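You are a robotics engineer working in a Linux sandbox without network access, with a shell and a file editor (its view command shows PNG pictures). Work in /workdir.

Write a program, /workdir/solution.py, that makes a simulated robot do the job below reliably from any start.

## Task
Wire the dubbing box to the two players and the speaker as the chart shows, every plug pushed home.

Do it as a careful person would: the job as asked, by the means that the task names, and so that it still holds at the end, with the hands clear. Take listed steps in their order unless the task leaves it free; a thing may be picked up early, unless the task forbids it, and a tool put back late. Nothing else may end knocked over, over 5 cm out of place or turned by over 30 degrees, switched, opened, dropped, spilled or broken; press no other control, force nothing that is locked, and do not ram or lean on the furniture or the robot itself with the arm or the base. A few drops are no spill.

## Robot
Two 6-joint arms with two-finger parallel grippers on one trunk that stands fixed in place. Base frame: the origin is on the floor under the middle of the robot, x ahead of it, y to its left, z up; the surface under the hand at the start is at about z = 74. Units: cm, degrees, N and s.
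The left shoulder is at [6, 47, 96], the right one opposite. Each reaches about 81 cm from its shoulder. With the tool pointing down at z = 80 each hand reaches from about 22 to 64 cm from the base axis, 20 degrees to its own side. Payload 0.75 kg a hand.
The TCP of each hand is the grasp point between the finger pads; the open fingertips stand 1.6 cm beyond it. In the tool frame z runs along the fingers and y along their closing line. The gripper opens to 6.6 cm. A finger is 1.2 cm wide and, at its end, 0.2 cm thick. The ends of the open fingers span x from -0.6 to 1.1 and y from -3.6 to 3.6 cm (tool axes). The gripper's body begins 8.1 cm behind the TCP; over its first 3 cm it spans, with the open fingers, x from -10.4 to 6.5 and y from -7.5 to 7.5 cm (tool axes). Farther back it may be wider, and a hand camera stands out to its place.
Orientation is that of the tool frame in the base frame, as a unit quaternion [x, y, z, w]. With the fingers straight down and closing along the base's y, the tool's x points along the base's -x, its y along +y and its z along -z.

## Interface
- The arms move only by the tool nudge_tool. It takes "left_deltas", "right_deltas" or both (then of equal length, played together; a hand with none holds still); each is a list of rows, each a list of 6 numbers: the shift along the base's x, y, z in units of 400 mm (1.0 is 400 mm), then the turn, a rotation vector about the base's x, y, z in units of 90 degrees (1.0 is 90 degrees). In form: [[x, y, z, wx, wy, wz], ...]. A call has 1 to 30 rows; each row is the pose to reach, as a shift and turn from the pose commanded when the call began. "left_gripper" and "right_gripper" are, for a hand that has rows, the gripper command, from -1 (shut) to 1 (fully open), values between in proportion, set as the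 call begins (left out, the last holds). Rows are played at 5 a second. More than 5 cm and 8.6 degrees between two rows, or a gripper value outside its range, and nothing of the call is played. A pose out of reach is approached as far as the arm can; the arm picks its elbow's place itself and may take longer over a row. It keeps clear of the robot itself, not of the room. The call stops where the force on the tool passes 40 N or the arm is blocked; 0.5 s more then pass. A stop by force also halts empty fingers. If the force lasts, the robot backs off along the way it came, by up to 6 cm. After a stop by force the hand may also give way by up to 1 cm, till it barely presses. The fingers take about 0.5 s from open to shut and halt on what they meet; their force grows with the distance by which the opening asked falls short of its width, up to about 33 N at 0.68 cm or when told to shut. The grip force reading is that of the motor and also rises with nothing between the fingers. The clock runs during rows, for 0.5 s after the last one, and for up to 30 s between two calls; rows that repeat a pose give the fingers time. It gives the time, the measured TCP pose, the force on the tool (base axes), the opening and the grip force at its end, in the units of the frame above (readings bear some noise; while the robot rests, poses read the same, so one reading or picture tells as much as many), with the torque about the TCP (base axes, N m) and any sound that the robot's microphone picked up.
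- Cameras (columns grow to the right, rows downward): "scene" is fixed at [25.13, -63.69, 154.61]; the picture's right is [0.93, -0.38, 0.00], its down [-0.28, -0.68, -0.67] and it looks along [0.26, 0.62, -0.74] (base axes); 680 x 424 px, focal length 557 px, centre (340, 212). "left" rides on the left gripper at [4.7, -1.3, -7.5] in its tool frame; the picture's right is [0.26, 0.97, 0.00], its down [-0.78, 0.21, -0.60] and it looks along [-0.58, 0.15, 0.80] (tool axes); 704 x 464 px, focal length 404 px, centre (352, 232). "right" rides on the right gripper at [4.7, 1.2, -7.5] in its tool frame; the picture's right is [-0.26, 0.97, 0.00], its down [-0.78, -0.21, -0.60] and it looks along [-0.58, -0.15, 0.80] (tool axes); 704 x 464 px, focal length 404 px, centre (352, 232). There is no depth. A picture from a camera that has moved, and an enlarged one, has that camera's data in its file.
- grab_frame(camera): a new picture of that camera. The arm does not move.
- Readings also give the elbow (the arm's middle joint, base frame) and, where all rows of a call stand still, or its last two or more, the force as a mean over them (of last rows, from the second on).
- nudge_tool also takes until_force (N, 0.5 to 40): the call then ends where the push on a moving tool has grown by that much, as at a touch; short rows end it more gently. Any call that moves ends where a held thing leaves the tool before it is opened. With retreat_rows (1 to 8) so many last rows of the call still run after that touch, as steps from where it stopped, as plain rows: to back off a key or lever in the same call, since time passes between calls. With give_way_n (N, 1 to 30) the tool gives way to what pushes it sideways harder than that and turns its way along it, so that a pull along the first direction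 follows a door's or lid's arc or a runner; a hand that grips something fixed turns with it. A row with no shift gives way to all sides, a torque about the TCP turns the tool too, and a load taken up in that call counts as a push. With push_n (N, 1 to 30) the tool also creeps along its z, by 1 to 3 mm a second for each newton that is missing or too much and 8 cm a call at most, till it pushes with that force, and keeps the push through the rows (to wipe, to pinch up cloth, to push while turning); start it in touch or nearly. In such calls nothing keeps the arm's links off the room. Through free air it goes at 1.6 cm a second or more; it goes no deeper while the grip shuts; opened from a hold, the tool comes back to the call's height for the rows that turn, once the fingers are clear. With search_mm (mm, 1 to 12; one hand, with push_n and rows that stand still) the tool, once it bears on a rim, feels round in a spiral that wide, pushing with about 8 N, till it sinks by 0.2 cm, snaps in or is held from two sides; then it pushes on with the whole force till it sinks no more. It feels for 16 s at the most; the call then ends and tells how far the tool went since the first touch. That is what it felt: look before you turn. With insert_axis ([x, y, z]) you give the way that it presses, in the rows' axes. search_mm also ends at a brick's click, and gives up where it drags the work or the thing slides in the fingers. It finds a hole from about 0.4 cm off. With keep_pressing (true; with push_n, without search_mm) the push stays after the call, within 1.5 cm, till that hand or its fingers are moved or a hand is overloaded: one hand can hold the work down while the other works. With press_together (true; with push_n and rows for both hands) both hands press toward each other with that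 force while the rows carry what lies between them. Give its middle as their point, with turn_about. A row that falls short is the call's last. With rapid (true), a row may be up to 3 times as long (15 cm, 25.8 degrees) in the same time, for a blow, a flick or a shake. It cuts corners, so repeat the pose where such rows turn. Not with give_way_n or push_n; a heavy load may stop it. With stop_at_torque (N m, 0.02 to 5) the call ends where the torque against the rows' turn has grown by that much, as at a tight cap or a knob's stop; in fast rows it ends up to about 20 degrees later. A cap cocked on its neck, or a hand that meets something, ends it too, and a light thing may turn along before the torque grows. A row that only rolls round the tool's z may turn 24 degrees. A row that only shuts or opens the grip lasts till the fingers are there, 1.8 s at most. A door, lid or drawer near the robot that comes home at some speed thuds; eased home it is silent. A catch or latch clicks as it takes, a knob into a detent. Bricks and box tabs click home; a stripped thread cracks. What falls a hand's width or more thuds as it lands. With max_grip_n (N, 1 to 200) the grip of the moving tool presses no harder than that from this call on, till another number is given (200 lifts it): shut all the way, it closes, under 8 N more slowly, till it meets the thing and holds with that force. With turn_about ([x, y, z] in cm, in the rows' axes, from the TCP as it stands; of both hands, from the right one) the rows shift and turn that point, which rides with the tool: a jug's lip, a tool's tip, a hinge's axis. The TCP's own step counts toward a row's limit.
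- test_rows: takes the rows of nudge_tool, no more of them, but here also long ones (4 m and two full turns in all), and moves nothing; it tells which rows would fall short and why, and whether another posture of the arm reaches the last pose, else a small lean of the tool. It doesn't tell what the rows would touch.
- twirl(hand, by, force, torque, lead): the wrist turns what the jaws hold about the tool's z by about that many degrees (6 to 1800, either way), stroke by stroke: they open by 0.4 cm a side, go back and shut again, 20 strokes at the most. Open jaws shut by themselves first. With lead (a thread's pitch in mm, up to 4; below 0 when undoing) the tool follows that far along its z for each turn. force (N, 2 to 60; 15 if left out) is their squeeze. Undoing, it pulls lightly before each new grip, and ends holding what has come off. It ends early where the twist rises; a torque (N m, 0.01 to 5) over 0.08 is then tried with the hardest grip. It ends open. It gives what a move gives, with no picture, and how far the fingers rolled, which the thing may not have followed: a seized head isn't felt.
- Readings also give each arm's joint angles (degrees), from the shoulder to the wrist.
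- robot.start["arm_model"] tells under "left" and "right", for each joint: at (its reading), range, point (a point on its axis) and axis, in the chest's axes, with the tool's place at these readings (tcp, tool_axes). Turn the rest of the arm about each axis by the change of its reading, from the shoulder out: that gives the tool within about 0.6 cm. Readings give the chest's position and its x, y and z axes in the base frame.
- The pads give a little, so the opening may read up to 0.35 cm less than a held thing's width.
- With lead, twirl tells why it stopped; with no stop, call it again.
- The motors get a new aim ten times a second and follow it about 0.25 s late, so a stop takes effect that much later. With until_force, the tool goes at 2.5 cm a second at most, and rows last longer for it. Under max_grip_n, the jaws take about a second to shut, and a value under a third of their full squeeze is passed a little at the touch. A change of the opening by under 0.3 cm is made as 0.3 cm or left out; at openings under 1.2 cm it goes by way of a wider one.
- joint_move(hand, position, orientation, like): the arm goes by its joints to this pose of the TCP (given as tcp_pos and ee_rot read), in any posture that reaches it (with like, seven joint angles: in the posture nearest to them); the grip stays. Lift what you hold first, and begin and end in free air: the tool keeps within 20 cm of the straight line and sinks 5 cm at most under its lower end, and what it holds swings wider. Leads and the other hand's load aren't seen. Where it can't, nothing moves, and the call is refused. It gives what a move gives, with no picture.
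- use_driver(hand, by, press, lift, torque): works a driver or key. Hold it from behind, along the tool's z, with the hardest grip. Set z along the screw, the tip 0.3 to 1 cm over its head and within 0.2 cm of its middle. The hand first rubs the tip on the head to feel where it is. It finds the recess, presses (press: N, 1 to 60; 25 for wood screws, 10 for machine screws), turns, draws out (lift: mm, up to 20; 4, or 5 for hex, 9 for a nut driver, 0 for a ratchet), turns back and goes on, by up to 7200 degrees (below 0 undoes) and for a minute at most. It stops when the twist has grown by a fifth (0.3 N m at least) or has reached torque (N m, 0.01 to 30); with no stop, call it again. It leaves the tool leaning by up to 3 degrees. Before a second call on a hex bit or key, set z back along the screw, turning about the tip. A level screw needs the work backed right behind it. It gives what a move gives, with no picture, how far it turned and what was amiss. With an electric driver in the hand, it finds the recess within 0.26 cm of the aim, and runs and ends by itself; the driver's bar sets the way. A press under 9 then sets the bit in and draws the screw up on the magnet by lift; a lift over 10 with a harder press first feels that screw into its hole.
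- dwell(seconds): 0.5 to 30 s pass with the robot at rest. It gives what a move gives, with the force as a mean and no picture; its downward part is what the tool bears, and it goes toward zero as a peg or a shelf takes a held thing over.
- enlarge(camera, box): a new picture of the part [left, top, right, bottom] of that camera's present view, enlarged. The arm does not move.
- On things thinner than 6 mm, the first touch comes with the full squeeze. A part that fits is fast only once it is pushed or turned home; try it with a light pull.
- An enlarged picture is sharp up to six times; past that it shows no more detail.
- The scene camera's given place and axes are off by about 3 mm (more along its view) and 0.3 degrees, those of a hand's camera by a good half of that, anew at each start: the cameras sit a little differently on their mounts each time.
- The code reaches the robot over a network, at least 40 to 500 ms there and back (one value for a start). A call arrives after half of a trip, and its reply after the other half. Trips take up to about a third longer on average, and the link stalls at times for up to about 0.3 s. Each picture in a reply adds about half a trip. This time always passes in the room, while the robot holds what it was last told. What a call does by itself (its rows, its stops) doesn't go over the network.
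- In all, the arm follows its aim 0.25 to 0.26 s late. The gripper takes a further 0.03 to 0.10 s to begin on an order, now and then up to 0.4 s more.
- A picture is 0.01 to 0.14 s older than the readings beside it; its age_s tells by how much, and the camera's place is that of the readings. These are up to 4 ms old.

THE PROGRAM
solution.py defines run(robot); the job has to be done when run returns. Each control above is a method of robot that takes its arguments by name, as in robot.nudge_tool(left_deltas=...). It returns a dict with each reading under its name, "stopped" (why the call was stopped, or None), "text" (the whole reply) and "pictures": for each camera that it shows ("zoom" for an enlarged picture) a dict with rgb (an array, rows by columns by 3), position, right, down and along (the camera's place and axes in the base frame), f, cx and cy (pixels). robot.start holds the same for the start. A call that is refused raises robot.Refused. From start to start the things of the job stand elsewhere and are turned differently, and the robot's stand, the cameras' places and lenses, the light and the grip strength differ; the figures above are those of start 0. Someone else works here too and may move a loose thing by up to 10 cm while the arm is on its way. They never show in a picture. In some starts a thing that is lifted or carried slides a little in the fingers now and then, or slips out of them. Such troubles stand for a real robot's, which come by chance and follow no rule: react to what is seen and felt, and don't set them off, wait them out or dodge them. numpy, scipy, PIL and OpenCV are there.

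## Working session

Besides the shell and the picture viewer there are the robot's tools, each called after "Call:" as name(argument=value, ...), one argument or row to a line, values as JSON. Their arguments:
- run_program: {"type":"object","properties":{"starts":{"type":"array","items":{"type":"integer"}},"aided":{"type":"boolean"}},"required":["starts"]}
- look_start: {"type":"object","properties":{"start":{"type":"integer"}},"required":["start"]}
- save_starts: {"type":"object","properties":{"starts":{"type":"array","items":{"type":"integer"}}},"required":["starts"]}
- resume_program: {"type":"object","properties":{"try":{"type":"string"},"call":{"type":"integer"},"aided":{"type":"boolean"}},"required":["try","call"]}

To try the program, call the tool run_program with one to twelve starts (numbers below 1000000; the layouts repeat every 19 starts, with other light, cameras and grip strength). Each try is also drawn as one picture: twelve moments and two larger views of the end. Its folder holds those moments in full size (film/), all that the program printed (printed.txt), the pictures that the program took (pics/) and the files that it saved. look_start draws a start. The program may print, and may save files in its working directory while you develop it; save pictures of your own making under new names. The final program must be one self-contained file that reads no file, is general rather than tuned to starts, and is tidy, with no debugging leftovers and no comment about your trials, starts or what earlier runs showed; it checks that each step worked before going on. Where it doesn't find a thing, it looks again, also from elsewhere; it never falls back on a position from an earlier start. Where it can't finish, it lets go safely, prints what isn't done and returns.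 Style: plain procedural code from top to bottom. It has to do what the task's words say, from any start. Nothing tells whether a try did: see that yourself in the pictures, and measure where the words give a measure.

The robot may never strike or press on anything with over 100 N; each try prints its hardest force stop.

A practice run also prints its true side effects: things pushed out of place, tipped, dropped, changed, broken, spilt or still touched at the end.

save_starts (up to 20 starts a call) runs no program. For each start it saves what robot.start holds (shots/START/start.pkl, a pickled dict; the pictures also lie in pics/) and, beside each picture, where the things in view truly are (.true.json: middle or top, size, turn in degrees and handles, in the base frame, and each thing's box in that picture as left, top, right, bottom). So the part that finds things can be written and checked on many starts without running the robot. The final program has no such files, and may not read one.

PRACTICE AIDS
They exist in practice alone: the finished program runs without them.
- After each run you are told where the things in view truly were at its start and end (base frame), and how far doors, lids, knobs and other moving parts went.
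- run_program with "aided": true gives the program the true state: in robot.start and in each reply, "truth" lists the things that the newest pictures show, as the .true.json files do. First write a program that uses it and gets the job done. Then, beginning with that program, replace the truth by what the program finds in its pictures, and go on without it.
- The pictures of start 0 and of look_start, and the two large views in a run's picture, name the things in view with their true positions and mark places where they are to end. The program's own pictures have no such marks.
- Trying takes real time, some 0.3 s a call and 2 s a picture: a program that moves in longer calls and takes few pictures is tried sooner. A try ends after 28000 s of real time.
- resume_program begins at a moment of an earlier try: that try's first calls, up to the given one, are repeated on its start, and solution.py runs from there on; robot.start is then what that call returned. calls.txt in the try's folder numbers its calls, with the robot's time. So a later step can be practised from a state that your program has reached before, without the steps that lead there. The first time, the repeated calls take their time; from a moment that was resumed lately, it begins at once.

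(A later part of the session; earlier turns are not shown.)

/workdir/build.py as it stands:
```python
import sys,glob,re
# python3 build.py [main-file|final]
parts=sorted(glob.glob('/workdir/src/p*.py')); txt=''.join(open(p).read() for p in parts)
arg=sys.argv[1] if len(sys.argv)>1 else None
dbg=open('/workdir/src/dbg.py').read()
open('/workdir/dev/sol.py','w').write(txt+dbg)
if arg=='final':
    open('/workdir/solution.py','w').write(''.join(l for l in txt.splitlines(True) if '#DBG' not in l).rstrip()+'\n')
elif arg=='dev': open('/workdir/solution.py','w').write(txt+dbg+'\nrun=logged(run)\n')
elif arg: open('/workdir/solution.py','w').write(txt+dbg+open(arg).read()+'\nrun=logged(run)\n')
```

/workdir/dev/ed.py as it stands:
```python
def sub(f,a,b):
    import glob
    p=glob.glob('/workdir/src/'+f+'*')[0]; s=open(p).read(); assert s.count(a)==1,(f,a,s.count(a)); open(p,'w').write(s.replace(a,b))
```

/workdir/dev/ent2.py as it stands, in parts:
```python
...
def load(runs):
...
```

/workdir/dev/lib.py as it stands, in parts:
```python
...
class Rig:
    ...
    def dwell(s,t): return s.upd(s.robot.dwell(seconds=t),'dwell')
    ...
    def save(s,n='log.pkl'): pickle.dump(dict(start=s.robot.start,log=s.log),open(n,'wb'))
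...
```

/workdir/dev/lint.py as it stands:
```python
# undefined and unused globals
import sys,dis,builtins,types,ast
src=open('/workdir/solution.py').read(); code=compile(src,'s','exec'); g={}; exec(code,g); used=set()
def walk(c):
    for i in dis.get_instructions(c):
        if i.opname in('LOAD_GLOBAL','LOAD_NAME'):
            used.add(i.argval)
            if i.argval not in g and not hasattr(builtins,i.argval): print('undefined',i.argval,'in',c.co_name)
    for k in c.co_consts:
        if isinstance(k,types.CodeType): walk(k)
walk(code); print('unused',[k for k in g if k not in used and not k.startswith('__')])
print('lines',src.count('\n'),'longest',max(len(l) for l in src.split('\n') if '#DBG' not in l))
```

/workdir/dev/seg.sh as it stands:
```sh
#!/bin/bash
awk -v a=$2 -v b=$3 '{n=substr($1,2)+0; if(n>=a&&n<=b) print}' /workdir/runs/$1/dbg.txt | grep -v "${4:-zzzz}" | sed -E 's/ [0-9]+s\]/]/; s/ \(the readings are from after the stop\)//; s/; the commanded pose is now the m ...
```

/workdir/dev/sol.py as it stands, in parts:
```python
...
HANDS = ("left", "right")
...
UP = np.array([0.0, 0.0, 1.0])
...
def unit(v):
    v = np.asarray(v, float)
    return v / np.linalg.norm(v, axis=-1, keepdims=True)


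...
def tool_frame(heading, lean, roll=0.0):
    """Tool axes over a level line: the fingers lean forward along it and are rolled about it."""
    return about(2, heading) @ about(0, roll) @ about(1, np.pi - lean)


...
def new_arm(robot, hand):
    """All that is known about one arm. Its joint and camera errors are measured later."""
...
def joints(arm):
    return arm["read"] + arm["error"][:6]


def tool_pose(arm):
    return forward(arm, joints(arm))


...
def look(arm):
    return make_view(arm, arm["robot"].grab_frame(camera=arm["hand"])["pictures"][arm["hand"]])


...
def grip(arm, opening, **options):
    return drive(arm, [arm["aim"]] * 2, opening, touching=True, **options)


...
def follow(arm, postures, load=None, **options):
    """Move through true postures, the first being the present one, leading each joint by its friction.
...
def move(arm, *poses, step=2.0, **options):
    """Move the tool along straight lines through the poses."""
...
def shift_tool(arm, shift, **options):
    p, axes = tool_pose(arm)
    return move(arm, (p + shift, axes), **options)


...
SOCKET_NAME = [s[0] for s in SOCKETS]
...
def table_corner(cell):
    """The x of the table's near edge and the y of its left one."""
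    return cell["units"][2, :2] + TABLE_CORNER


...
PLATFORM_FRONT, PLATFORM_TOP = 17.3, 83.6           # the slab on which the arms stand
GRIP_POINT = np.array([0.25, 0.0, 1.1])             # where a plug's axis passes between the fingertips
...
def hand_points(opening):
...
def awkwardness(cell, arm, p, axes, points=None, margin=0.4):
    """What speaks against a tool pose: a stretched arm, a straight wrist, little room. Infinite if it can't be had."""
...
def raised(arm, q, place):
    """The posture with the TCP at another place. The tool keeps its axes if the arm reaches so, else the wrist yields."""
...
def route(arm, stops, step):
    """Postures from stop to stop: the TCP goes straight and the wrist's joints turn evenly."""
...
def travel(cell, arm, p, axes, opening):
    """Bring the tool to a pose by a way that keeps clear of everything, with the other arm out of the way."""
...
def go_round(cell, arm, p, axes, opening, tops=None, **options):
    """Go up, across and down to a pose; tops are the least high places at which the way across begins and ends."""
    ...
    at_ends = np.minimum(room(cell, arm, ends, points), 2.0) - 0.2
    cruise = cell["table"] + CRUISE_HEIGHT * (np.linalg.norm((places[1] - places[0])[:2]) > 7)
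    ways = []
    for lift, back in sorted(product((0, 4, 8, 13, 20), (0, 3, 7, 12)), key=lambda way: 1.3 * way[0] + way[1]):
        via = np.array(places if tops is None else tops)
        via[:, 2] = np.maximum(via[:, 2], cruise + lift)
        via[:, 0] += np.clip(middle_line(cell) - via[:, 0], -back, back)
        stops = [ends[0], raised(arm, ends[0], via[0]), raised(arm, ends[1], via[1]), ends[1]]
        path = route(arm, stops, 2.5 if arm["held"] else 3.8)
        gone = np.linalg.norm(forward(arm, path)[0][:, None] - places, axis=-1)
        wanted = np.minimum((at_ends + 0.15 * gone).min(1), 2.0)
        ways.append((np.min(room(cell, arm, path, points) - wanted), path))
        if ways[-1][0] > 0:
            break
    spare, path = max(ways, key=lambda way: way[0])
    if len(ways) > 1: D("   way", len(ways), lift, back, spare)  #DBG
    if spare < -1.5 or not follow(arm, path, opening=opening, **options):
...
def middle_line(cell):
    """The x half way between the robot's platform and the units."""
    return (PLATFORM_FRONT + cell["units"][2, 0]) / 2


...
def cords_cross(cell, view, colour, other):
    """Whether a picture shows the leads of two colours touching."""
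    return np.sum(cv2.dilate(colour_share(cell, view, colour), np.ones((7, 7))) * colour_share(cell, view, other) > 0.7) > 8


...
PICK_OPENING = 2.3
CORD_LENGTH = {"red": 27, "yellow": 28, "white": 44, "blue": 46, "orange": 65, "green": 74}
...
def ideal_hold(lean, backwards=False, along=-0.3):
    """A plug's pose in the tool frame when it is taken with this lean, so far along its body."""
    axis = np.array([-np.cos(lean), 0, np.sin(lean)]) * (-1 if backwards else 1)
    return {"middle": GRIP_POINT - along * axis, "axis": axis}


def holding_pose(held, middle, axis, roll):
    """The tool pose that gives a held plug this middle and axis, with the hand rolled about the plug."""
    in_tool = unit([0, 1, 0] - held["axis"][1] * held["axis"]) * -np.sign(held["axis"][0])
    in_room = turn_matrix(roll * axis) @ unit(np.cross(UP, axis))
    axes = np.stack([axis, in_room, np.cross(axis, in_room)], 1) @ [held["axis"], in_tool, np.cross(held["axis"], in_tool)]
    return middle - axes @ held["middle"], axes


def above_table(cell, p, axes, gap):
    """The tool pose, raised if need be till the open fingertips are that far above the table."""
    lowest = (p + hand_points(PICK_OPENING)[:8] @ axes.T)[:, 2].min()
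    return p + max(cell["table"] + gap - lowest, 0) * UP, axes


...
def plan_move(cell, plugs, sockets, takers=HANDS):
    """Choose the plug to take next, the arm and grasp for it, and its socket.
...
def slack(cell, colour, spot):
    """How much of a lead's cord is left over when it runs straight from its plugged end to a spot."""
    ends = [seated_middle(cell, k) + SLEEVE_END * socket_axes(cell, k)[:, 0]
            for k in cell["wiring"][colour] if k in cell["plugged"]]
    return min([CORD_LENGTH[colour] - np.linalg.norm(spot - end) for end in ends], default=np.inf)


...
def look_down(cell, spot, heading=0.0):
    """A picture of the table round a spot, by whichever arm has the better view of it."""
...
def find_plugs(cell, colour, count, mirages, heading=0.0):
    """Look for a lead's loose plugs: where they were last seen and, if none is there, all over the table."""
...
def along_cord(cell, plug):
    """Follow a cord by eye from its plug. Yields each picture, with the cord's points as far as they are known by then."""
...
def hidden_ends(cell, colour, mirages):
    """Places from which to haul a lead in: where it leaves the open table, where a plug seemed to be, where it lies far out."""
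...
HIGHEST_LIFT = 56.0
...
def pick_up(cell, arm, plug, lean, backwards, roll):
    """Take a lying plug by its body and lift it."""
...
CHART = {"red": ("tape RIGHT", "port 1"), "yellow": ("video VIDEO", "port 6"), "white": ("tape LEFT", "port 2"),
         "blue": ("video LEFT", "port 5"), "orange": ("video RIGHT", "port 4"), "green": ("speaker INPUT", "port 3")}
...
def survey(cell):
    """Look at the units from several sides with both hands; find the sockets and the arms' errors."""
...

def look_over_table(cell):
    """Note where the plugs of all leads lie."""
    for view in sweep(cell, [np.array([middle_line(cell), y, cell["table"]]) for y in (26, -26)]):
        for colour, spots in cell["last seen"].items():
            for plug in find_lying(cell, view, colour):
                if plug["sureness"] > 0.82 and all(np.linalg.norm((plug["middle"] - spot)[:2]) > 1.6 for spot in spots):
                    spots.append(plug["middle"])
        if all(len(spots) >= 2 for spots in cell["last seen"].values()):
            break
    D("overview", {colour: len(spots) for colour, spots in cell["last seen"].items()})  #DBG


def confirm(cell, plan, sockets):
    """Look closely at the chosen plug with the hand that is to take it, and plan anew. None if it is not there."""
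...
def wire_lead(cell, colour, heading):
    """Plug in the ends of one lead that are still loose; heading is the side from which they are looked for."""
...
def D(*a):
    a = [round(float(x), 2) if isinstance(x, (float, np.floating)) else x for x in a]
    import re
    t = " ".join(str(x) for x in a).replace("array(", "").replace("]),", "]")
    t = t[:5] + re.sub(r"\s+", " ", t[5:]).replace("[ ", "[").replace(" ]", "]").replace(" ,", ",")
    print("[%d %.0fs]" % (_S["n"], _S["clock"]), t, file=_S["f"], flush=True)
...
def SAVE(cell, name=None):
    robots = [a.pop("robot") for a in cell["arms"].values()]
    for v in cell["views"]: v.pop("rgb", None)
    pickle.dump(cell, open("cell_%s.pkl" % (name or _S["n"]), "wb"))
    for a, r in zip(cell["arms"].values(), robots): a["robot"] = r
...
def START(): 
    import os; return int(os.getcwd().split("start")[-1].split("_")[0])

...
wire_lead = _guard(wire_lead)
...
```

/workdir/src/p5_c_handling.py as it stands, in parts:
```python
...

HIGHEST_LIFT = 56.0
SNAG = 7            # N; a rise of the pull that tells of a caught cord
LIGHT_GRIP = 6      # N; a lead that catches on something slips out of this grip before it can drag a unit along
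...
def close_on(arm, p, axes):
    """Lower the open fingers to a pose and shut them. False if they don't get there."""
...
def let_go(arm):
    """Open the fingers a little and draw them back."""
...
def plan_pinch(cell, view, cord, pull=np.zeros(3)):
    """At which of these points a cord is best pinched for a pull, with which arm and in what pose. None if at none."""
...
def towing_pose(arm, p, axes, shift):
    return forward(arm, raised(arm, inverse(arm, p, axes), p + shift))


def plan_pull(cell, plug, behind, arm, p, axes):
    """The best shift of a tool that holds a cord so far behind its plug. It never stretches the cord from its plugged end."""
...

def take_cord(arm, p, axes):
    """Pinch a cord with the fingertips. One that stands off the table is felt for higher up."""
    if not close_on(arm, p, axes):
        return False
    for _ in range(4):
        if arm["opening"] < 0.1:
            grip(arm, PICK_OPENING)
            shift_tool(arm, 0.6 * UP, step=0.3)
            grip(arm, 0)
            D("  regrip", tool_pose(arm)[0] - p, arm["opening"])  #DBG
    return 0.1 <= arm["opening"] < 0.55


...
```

```bash
cd /workdir && cp src/p5_c_handling.py /tmp/p5_c_before.py && python3 - <<'EOF'
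p='src/p5_c_handling.py'
s=open(p).read()
i=s.index('def take_cord(')
new='''def take_cord(cell, arm, p, axes):
    """Pinch a cord and lift it a little, in a light grip. One that stands off the table is felt for higher up."""
    cell["tried"].append(p + axes @ GRIP_POINT)
    if not travel(cell, arm, p + 2.5 * UP, axes, PICK_OPENING):
        return False
    p, axes = above_table(cell, p - UP, axes, -0.3)
    if close_on(arm, p, axes):
        for _ in range(4):
            if arm["opening"] < 0.1:
                grip(arm, PICK_OPENING)
                shift_tool(arm, 0.6 * UP, step=0.3)
                grip(arm, 0)
        D("  cord grip", tool_pose(arm)[0] - p, arm["opening"], arm["force"])  #DBG
        if 0.1 <= arm["opening"] < 0.55 and move(arm, (p + 2 * UP, axes), step=1.2, max_grip_n=LIGHT_GRIP):
            return True
    let_go(arm)
    return False


def drag_cord(cell, arm, pull):
    """Draw the pinched cord over the table, as far as it doesn't snag."""
    p, axes = tool_pose(arm)
    shifts = np.linspace(2 * unit(pull), pull + UP, int(np.linalg.norm(pull) / 9.5) + 2)
    first, *stages = (towing_pose(arm, p, axes, shift) for shift in shifts)
    move(arm, first, step=1.2)
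    cell["snags"] += not all(move(arm, stage, until_force=SNAG + 2 * min(cell["snags"], 3)) for stage in stages)
    D("  towed", arm["opening"], tool_pose(arm)[0] - p)  #DBG
    look(arm)  #DBG


def tow(cell, plug):
    """Draw a plug that can't be taken as it lies into the open, by its cord."""
    for view, cord in along_cord(cell, plug):
        pinch = plan_pinch(cell, view, cord)
        pull = pinch and plan_pull(cell, plug, *pinch)
        if pull is not None:
            _, arm, p, axes = pinch
            if not take_cord(cell, arm, p, axes):
                return False
            drag_cord(cell, arm, pull)
            cell["last seen"][plug["colour"]].append(plug["middle"] + 0.5 * pull)
            return let_go(arm)
    return False


def haul_in(cell, colour, mirages=()):
    """Draw in a lead whose loose end is out of sight or out of reach. False if its cord can't be had anywhere."""
    return any(tow(cell, end) for end in hidden_ends(cell, colour, mirages))


def unweave(cell, colour, others):
    """Lift a lead out by its bight if it crosses all these others. Caught up with them, it could slide off the table."""
    cell["tried"] = []
    for _ in range(3):
        plugs = find_plugs(cell, colour, 1, [])
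        traces = list(along_cord(cell, plugs[0])) if plugs else []
        D(" WEAVE", [[int(cords_cross(cell, view, colour, other)) for view, _ in traces] for other in others], [len(cord) for _, cord in traces])  #DBG
        if not all(any(cords_cross(cell, view, colour, other) for view, _ in traces) for other in others):
            return
        cord = traces[-1][1]
        bight = np.argmax(np.linalg.norm(cord - cord[0], axis=1))
        y, outward = cord[bight, 1], np.sign(cord[bight, 1] - cord[0, 1])
        over, end = (np.array([middle_line(cell), np.clip(y + way * outward, -52, 30), cell["table"]]) for way in (-15, 31))
        view = look_down(cell, cord[bight])
        pinch = view and plan_pinch(cell, view, cord[max(bight - 3, 0):bight + 4], end - cord[bight])
        D("  bight", cord[bight], over, end, pinch and pinch[1]["hand"])  #DBG
        if pinch and take_cord(cell, *pinch[1:]):
            arm = pinch[1]
            q = joints(arm)
            for place in (over + 30 * UP, over + HIGHEST_HOIST * UP, end + 4 * UP):
                follow(arm, route(arm, [joints(arm), raised(arm, q, place)], 2.5))
                D("  at", tool_pose(arm)[0], arm["opening"])  #DBG
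            let_go(arm)
            cell["last seen"][colour] = [end - [0, 32 * outward, 0]]
            return
'''
s=s[:i]+new
s=s.replace("HIGHEST_LIFT = 56.0\n","HIGHEST_LIFT, HIGHEST_HOIST = 56.0, 70.0    # above the table, of a lead held by a plug and by its cord\n")
open(p,'w').write(s)
EOF
ls runs | tail -8; W=200 dev/seg.sh $(ls runs | grep '^035_start' | sed -n 1p) 0 999 | grep -v survey | head -30
```

```text
034_start2434
034_start2453
035_start2472
035_start2491
035_start2510
035_start2529
035_start2548
035_start2567
[28] VARIANT 1
[30]  found green 1 [([28.5, 17.5, 74.5] 106, 1.0), ([24.7, 16.3, 74.7] 106, 1.0)] 
[45] bight [38.26 -20.8 74.37] 74
[45]   tow 7 0.3 2
[48]   down [0.15 -0.09 -0.14] 0.14 [-8.5 -7.3 8.4]
[49] taken True 0.23
[51] at [ 38.58 -5.68 104.22] 0.34
[53] at [ 38.87 -5. 142.28] 0.34
[56] at [ 34.23 -51.61 78.29] 0.34
[59] DONE
[71] END
```

```bash
cd /workdir && for r in $(ls runs | grep '^035_start'); do echo $r; grep -E "VARIANT|bight| at |taken|found|!!" runs/$r/dbg.txt | cut -c1-150; done; python3 - <<'EOF'
import pickle,glob
import numpy as np
for f in sorted(glob.glob('/workdir/runs/035_start*/cell_*.pkl'))[:2]:
    c=pickle.load(open(f,'rb')); print(f,c['units'])
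EOF
```

```text
035_start2472
[28 43s] VARIANT 1
[30 46s]  found green 1 [([28.5, 17.5, 74.5] 106, 1.0), ([24.7, 16.3, 74.7] 106, 1.0)] 
[45 69s] bight [38.26 -20.8 74.37] 74
[49 77s] taken True 0.23
[51 82s] at [ 38.58 -5.68 104.22] 0.34
[53 87s] at [ 38.87 -5. 142.28] 0.34
[56 95s] at [ 34.23 -51.61 78.29] 0.34
035_start2491
[28 46s] VARIANT 2
[30 50s]  found green 1 [([28.3, 17.8, 74.4] 107, 1.0), ([24.5, 16.6, 74.5] 106, 1.0), ([24.7, 14.7, 74.7] -88, 0.62)] 
[45 77s] bight [38.07 -20.48 74.38] 74
[60 113s]  found orange 1 [([35.7, 8.9, 74.5] 91, 0.85)] 
[77 145s] bight [34.24 -25.27 74.38] 65
[81 152s] taken True 0.23
[83 157s] at [ 38.03 -15.16 97.26] 0.32
[85 159s] at [ 40.12 -7.04 100.6] 0.32
[87 163s] at [ 40.74 -21.63 78.53] 0.32
035_start2510
[28 42s] VARIANT 0
[30 45s]  found green 1 [([24.6, 16.5, 74.7] 106, 1.0), ([28.4, 17.7, 74.5] 106, 1.0)] 
[45 71s] bight [38.34 -20.55 74.41] 74
[49 78s] taken True 0.23
[51 85s] at [ 38.29 -15.11 135.35] 0.34
[53 87s] at [ 37.53 -4.87 132.61] 0.34
[56 95s] at [ 33.97 -52.42 78.79] 0.34
035_start2529
[28 49s] VARIANT 1
[30 52s]  found green 1 [([28.3, 17.8, 74.4] 106, 1.0), ([24.5, 16.6, 74.6] 106, 1.0)] 
[45 80s] bight [38.04 -20.5 74.4] 74
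[49 88s] taken True 0.24
[51 94s] at [ 38.6 -5.45 104.37] 0.34
[53 99s] at [ 38.99 -5.11 142.33] 0.34
[56 108s] at [ 33.97 -51.54 78.24] 0.34
035_start2548
[28 39s] VARIANT 2
[30 42s]  found green 1 [([24.6, 16.3, 74.7] 106, 1.0), ([28.5, 17.5, 74.4] 106, 1.0)] 
[47 66s] bight [38.38 -20.73 74.36] 74
[62 97s]  found orange 1 [([37.2, 9.5, 74.6] 86, 0.85)] 
[77 118s] bight [33.62 -25.17 74.36] 65
[81 128s] taken True 0.29
[83 132s] at [ 38.21 -14.87 97.38] 0.34
[85 134s] at [ 40.22 -7.06 100.44] 0.34
[87 137s] at [ 40.5 -21.45 78.69] 0.34
035_start2567
[28 40s] VARIANT 0
[30 43s]  found green 1 [([24.6, 16.5, 74.6] 106, 1.0), ([28.5, 17.7, 74.5] 106, 1.0)] 
[45 68s] bight [38.37 -20.55 74.41] 74
[49 74s] taken True 0.23
[51 82s] at [ 37.97 -15.12 135.47] 0.35
[53 84s] at [ 37.68 -5.22 132.64] 0.35
[56 91s] at [ 34.04 -52.28 78.77] 0.35
/workdir/runs/035_start2472/cell_28.pkl [[ 5.29586031e+01  1.55506748e+01  1.72870251e-01]
 [ 5.66566177e+01 -2.87161610e+00  4.37767573e-03]
 [ 5.67389335e+01 -2.31314086e+01  6.60508109e-03]
 [ 5.68662988e+01 -4.71257376e+01  6.89438578e-03]]
/workdir/runs/035_start2491/cell_28.pkl [[ 5.25457858e+01  1.57916892e+01  1.86827706e-01]
 [ 5.63442261e+01 -2.56186416e+00  9.95891276e-03]
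 [ 5.65632493e+01 -2.27627472e+01  1.31922058e-02]
 [ 5.68372239e+01 -4.67477539e+01  1.44328569e-02]]
```

```bash
cd /workdir && python3 dev/mos.py 035_start2472 1 46 >/dev/null 2>&1; cp view/m.png view/m1.png; python3 dev/mos.py 035_start2472 59 72 > /dev/null 2>&1; python3 -c "
from PIL import Image
a=Image.open('view/m1.png');b=Image.open('view/m.png');print(a.size,b.size)
c=Image.new('RGB',(a.width,a.height*2));c.paste(a,(0,0));c.paste(b,(0,a.height));c.save('view/m2.png')"
```

```text
(1260, 756) (1260, 756)
```

View /workdir/view/m2.png

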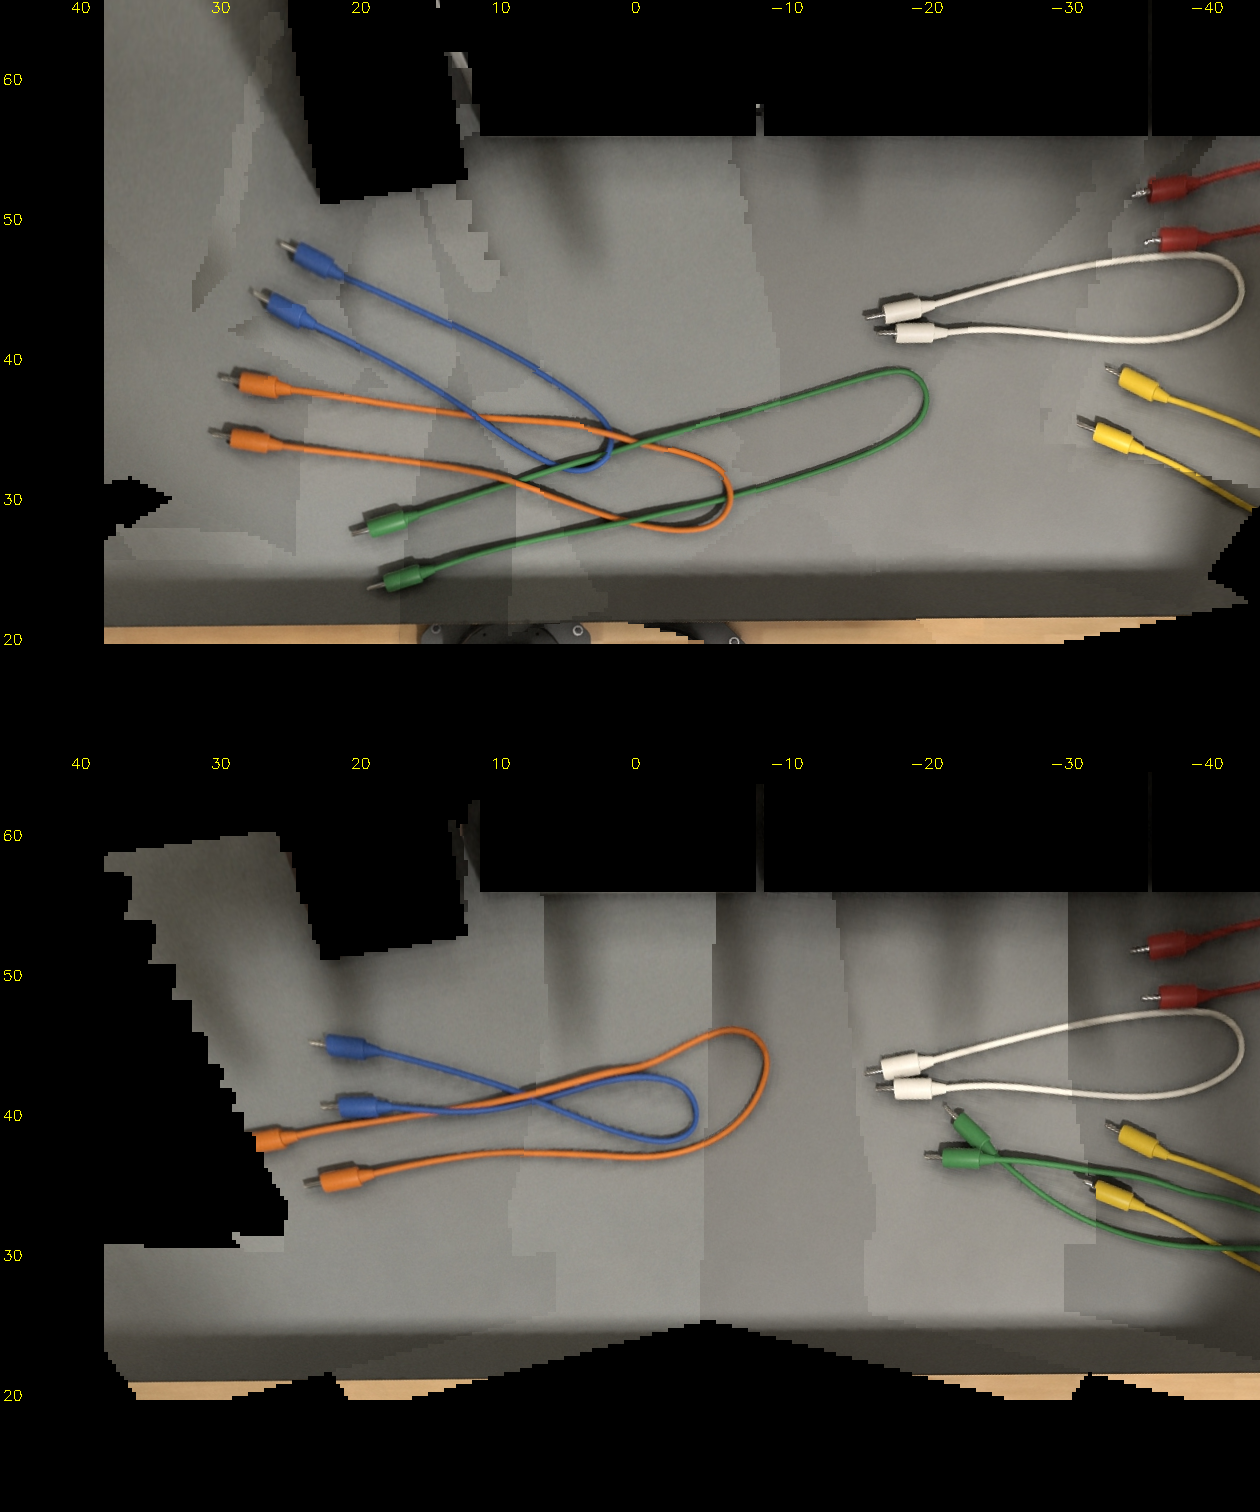

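```bash
cd /workdir && PYTHONPATH=dev python3 - <<'EOF'
from ed import *
sub('p7_', '''    look_over_table(cell)
    arms = cell["arms"].values()
    colour_of''', '''    look_over_table(cell)
    *shorter, blue, orange, green = CHART
    for colour in shorter:
        wire_lead(cell, colour, 0.0)
    unweave(cell, green, [blue, orange])
    arms = cell["arms"].values()
    colour_of''')
sub('p7_', '''    *shorter, blue, orange, green = CHART
    for colour in shorter:
        wire_lead(cell, colour, 0.0)
    unweave(cell, green, [blue, orange])
''', '''    for colour in ("red", "yellow", "white"):
        wire_lead(cell, colour, 0.0)
    unweave(cell, "green", ["blue", "orange"])
''')
EOF
grep -c "cord end" runs/02[4-7]_start*/dbg.txt runs/03[1-4]*/dbg.txt | grep -v ":0"; for r in runs/026_start*; do echo $r; grep -E "cord end|  pull|towed|END" $r/dbg.txt | cut -c1-140; done
```

```text
runs/025_start191/dbg.txt:3
runs/025_start192/dbg.txt:3
runs/025_start194/dbg.txt:3
runs/025_start196/dbg.txt:3
runs/025_start200/dbg.txt:3
runs/025_start4/dbg.txt:3
runs/025_start6/dbg.txt:3
runs/026_start192/dbg.txt:5
runs/026_start194/dbg.txt:2
runs/026_start196/dbg.txt:4
runs/026_start198/dbg.txt:1
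runs/026_start200/dbg.txt:1
runs/026_start6/dbg.txt:1
runs/032_start230/dbg.txt:5
runs/034_start2453/dbg.txt:3
runs/026_start191
[249 403s] END {6: True, 11: True}
runs/026_start192
[75 127s]   pull 0.72 [29.8 13.61 74.69] [8.46 -3.08 0.]
[82 146s]   towed 0.32 [8.26 -3.01 2.52]
[116 212s]   pull 1.22 [32.59 3.28 74.69] [1.56 -8.86 0.]
[122 226s]   towed 0.51 [1.83 -8.7 2.54]
[231 402s]   cord end [23.69 -21.56 74.39] [-0.96 -0.27 0.]
[233 404s]   pull 16.58 [25.6 -20.95 74.69] [21.21 25.28 0.]
[242 432s]   towed 0.32 [17.78 20.94 2.21]
[285 499s]   cord end [23.67 -12.17 74.39] [-0.82 -0.57 0.]
[287 502s]   pull 15.69 [26.78 -9.68 74.69] [18.5 -32.04 0.]
[297 534s]   towed 0.28 [18.25 -32.03 2.74]
[338 594s]   cord end [23.69 -35.71 74.39] [-0.98 0.2 0.]
[342 599s]   cord end [23.69 -35.17 74.39] [-1. 0.07 0.]
[344 600s]   pull 13.49 [30.54 -36.06 74.69] [14.02 38.53 0.]
[352 613s]   cord end [23.69 -35.02 74.39] [-1. -0.08 0.]
[354 615s]   pull 11.8 [25.68 -35.23 74.69] [14.02 38.53 0.]
[364 642s]   towed 0.35 [11.49 31.69 2.54]
[446 762s] END {5: True, 0: True}
runs/026_start194
[157 260s]   cord end [28.1 -17.5 74.31] [-1. 0.1 0.]
[160 267s]   pull 11.26 [30.1 -17.58 74.61] [21.21 -25.28 0.]
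[169 297s]   towed 0.35 [20.64 -24.62 2.28]
[236 400s]   cord end [28.1 -39.67 74.31] [-0.95 0.32 0.]
[238 402s]   pull 7.37 [30.07 -39.35 74.61] [14.02 38.53 0.]
[251 434s]   towed 0.3 [11.57 31.89 2.52]
[294 502s] END {6: True, 11: True}
runs/026_start196
[127 231s]   cord end [27.77 4.72 74.78] [-0.97 -0.25 0.]
[129 234s]   pull 13.81 [29.64 5.41 75.08] [26.35 31.41 0.]
[137 258s]   towed 0.27 [11.76 13.99 2.4]
[168 307s]   cord end [27.77 14.74 74.78] [-0.99 0.14 0.]
[170 310s]   pull 16.32 [29.68 15.32 75.08] [32.04 18.5 0.]
[184 346s]   towed 0.32 [21.84 12.54 2.12]
[217 399s]   cord end [27.77 27.09 74.78] [-1. -0.1 0.]
[219 401s]   pull 13.55 [29.76 27.29 75.08] [36.44 6.42 0.]
[234 440s]   towed 0.24 [36.52 6.33 2.57]
[267 487s]   cord end [27.77 29.88 74.78] [-0.92 -0.4 0.]
[269 489s]   pull 12.92 [29.65 30.54 75.08] [14.02 -38.53 0.]
[282 523s]   towed 0.32 [11.63 -31.28 2.46]
[344 626s] END {0: True, 5: True}
runs/026_start198
[97 158s]   cord end [19.32 6.08 74.72] [-0.82 0.57 0.]
[99 161s]   pull 15.65 [23.71 3.87 75.02] [26.35 31.41 0.]
[110 198s]   towed 0.32 [26.18 31.37 2.65]
[187 336s] END {0: True, 5: True}
runs/026_start200
[146 245s]   cord end [22.74 -8.04 74.53] [-0.94 0.34 0.]
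[148 248s]   pull 4.56 [26.52 -9.32 74.83] [16.07 -19.15 0.]
[158 274s]   towed 0.31 [11.68 -13.17 2.69]
[198 340s] END {4: True, 1: True}
runs/026_start27
[205 296s] END {0: True, 5: True}
runs/026_start4
[159 219s] END {4: True, 1: True}
runs/026_start6
[148 230s]   cord end [27.89 -26.03 74.97] [-0.94 0.34 0.]
[150 232s]   pull 3.67 [29.83 -26.53 75.27] [16.07 19.15 0.]
[158 257s]   towed 0.35 [16.19 19.15 2.68]
[195 320s] END {7: True, 10: True}
```

```bash
cd /workdir && PYTHONPATH=dev python3 - <<'EOF'
from ed import *
sub('p3_', '''path = route(arm, stops, 2.5 if arm["held"] else 3.8)''', '''path = route(arm, stops, 2.5 if arm["opening"] < 1.6 else 3.8)''')
sub('p5_c', '''def take_cord(cell, arm, p, axes):''', '''def plan_hoist(cell, plug, arm, p, axes):
    """The place, within a cord's reach from its plugged end, from which most of its hanging end comes up on the table."""
    colour, points = plug["colour"], hand_points(PICK_OPENING)
    tail = min(slack(cell, colour, p), CORD_LENGTH[colour])
    shifts = np.array(list(product(range(0, 34, 3), range(-36, 37, 6), np.arange(10, HIGHEST_HOIST, 3))))
    tops = shifts + [middle_line(cell), p[1], cell["table"]]
    drawn = np.linalg.norm((tops - plug["middle"]) * [1, 0.5, 1], axis=1)
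    for top in tops[np.argsort(np.abs(tail + 8 - drawn) + np.abs(shifts) @ [0.2, 0.1, 0])]:
        if slack(cell, colour, top) > tail + 2:
            pose = towing_pose(arm, p, axes, top - p)
            if np.linalg.norm(pose[0] - top) < 1.5 and awkwardness(cell, arm, *pose, points, 3.0) < np.inf:
                D("  hoist to", top, "tail", tail, "drawn", np.linalg.norm((top - plug["middle"]) * [1, 0.5, 1]))  #DBG
                return top
    return None


def take_cord(cell, arm, p, axes):''')
sub('p5_c', '''def tow(cell, plug):''', '''def hoist_cord(cell, arm, *places):
    """Take the pinched cord through the air, to one place after another."""
    p, axes = tool_pose(arm)
    for place in places:
        go_round(cell, arm, *towing_pose(arm, p, axes, place - p), None)
        D("  at", tool_pose(arm)[0], arm["opening"])  #DBG
        arm["robot"].grab_frame(camera="scene")  #DBG


def tow(cell, plug):''')
sub('p5_c', '''            if not take_cord(cell, arm, p, axes):
                return False
            drag_cord(cell, arm, pull)
''', '''            top = plan_hoist(cell, plug, arm, p, axes) if "hidden" in plug else None
            if not take_cord(cell, arm, p, axes):
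                return False
            if top is None:
                drag_cord(cell, arm, pull)
            else:
                hoist_cord(cell, arm, top, p + pull + 2 * UP)
''')
sub('p5_c', '''            arm = pinch[1]
            q = joints(arm)
            for place in (over + 30 * UP, over + HIGHEST_HOIST * UP, end + 4 * UP):
                follow(arm, route(arm, [joints(arm), raised(arm, q, place)], 2.5))
                D("  at", tool_pose(arm)[0], arm["opening"])  #DBG
            let_go(arm)
''', '''            hoist_cord(cell, pinch[1], over + 30 * UP, over + HIGHEST_HOIST * UP, end + 4 * UP)
            let_go(pinch[1])
''')
EOF
cat > dev/e16.py <<'EOF'

def run(robot):
    global TIME_LIMIT
    TIME_LIMIT = 700
    cell = {"arms": {hand: new_arm(robot, hand) for hand in HANDS}, "table": 74.0, "views": [], "plugged": {},
            "wiring": {colour: [SOCKET_NAME.index(name) for name in names] for colour, names in CHART.items()},
            "last seen": {colour: [] for colour in CHART}}
    survey(cell)
    look_over_table(cell)
    colour = {194: "orange"}.get(START(), "green")
    both = cell["wiring"][colour]
    cell["wiring"][colour] = both[:1] if START() in (190, 196) else both[1:]
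    wire_lead(cell, colour, 0.0)
    k = cell["wiring"][colour][0]
    cell["wiring"][colour] = both
    rest = [j for j in both if j != k]
    plan = confirm(cell, plan_move(cell, find_plugs(cell, colour, 1, []), rest), rest)
    arm = plan["arm"]
    if pick_up(cell, arm, plan["plug"], *plan["grasp"]):
        y = np.clip(cell["sockets"][k][1], -22, 22)
        D("DROP", go_round(cell, arm, np.array([table_corner(cell)[0] - 2.2, y, 90]), tool_frame(-arm["side"] * np.pi / 2, 0.0), 0))
        grip(arm, 6)
        robot.dwell(seconds=2)
        let_go(arm)
    SAVE(cell, "dropped")
    for _ in range(3):
        cell.update(tried=[], snags=0)
        plugs = find_plugs(cell, colour, 1, [])
        if plugs: break
        D("HAUL", haul_in(cell, colour))
    D("END", len(plugs))
EOF
python3 build.py dev/e16.py && python3 dev/lint.py; python3 - <<'EOF'
import pickle,glob,sys
sys.path.insert(0,'/workdir/dev')
import numpy as np
for r in sorted(glob.glob('/workdir/runs/02[47]_start*')):
    fs=sorted(glob.glob(r+'/cell_*.pkl'))
    if fs:
        c=pickle.load(open(fs[0],'rb')); s=int(r.split('start')[-1]); print(s, s%19, round(c['units'][2,0],1), end=' | ')
EOF
```

```text
unused ['KEEP', 'LOAD']
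lines 2018 longest 228
190 0 55.9 | 191 1 56.8 | 192 2 56.6 | 194 4 61.0 | 195 5 55.2 | 196 6 60.8 | 198 8 51.1 | 199 9 56.0 | 200 10 55.7 | 201 11 55.9 | 203 13 51.0 | 208 18 56.1 | 211 2 56.6 | 212 3 55.3 | 216 7 55.9 | 217 8 51.1 | 219 10 55.8 | 220 11 55.9 | 221 12 55.3 | 223 14 50.6 | 224 15 50.9 | 225 16 55.7 | 226 17 55.9 | 227 18 56.1 | 
```

```bash
cd /workdir && cat > /tmp/t.py <<'EOF'
import sys,pickle,glob,time
sys.path.insert(0,'/workdir/dev')
import sol
from sol import *
sol.D=lambda *a: print(*a)
for run,k,y in (('024_start192',5,-15),('024_start196',0,20),('024_start196',5,-10),('024_start198',5,-5),('024_start194',11,-35),('024_start192',None,-5),('024_start192',0,12)):
    f=sorted(glob.glob('runs/%s/cell_*.pkl'%run),key=lambda f:int(f.split('_')[-1][:-4]))[0]
    cell=pickle.load(open(f,'rb')); cell['plugged']={} if k is None else {k:True}; cell['tried']=[]
    colour='orange' if k==11 else 'green'
    e=max(table_corner(cell)[0],PLATFORM_FRONT)+2
    plug=dict(colour=colour,middle=np.array([e-2.5,y,74.3]),axis=np.array([-1.,0,0]),hidden=True)
    arm=cell['arms']['left' if y>0 else 'right']
    p,axes=holding_pose(ideal_hold(np.radians(20),False,0),np.array([e+2,y,74.6]),np.array([-1.,0,0]),0)
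    if awkwardness(cell,arm,p,axes)>5: p,axes=holding_pose(ideal_hold(np.radians(-20),True,0),np.array([e+2,y,74.6]),np.array([-1.,0,0]),0)
    t=time.time(); print(run,k,p.round(),awkwardness(cell,arm,p,axes,hand_points(2.3)))
    plan_hoist(cell,plug,arm,p,axes); print('  t',round(time.time()-t,1)); plan_pull(cell,plug,2,arm,p,axes)
EOF
python3 /tmp/t.py
```

```text
024_start192 5 [ 26. -15.  76.] 0.0
  hoist to [ 69.96 -15.    96.12] tail 45.98710990776588 drawn 53.49552635488323
  t 0.0
  pull 16.345842127374247 [ 25.61 -15.    74.6 ] [ 16.5  -28.58   0.  ]
024_start196 0 [30. 20. 76.] 0.0
  hoist to [63.04 20.   96.49] tail 50.3619681661914 drawn 43.79565899295464
  t 0.0
  pull 16.636997574290774 [29.79 20.   74.6 ] [34.77 12.65  0.  ]
024_start196 5 [ 30. -10.  76.] 0.0
  hoist to [ 69.04 -16.   102.49] tail 44.50070978338711 drawn 52.138663723579874
  t 0.0
  pull 14.393040887128782 [ 29.79 -10.    74.6 ] [ 18.5  -32.04   0.  ]
024_start198 5 [21. -5. 76.] 0.0
  hoist to [64.19 -5.   93.36] tail 43.31041849943796 drawn 51.08367863126103
  t 0.0
  pull 14.55740879512968 [21.3 -5.  74.6] [ 14.02 -38.53   0.  ]
024_start194 11 [ 30. -35.  76.] 1.5513899721206743
  hoist to [ 63.17 -35.    98.96] tail 37.62198658541805 drawn 44.98567709443786
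  t 0.0
  pull 11.851589923765268 [ 30.05 -35.    74.6 ] [ 12.65 -34.77   0.  ]
024_start192 None [26. -5. 76.] 0.0
  hoist to [ 63.96 -41.   141.12] tail 74 drawn 81.38978265480125
  t 0.0
  pull 34.83112263801784 [25.61 -5.   74.6 ] [ 20.5  -35.51   0.  ]
024_start192 0 [26. 12. 76.] 0.0
  hoist to [60.96 12.   96.12] tail 50.208958993871555 drawn 45.426648966932966
  t 0.0
  pull 14.648988430901188 [25.61 12.   74.6 ] [35.51 20.5   0.  ]
```

```bash
cd /workdir && PYTHONPATH=dev python3 - <<'EOF'
from ed import *
sub('p5_c', '''np.abs(tail + 8 - drawn) + np.abs(shifts)''', '''np.abs(min(tail, HIGHEST_LIFT) + 8 - drawn) + np.abs(shifts)''')
EOF
python3 build.py dev/e16.py && python3 /tmp/t.py | grep hoist; grep -n "^UNIT_" src/p2*.py
```

```text
  hoist to [ 69.96 -15.    96.12] tail 45.98710990776588 drawn 53.49552635488323
  hoist to [63.04 20.   96.49] tail 50.3619681661914 drawn 43.79565899295464
  hoist to [ 69.04 -16.   102.49] tail 44.50070978338711 drawn 52.138663723579874
  hoist to [64.19 -5.   93.36] tail 43.31041849943796 drawn 51.08367863126103
  hoist to [ 63.17 -35.    98.96] tail 37.62198658541805 drawn 44.98567709443786
  hoist to [ 39.96  -5.   135.12] tail 74 drawn 63.670772658896695
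  hoist to [60.96 12.   96.12] tail 50.208958993871555 drawn 45.426648966932966
10:UNIT_PLACE = np.array([38.0, 20.3, 0.0, -24.5])     # roughly, when the units stand side by side
11:UNIT_LEFT = np.array([6.5, 13.3, 13.5, 9.6])        # the panels' ends, from the middle of their sockets
12:UNIT_RIGHT = np.array([-3.5, -5.8, -13.5, -20.4])
13:UNIT_HEIGHT = np.array([17.0, 11.0, 9.0, 10.5])
```

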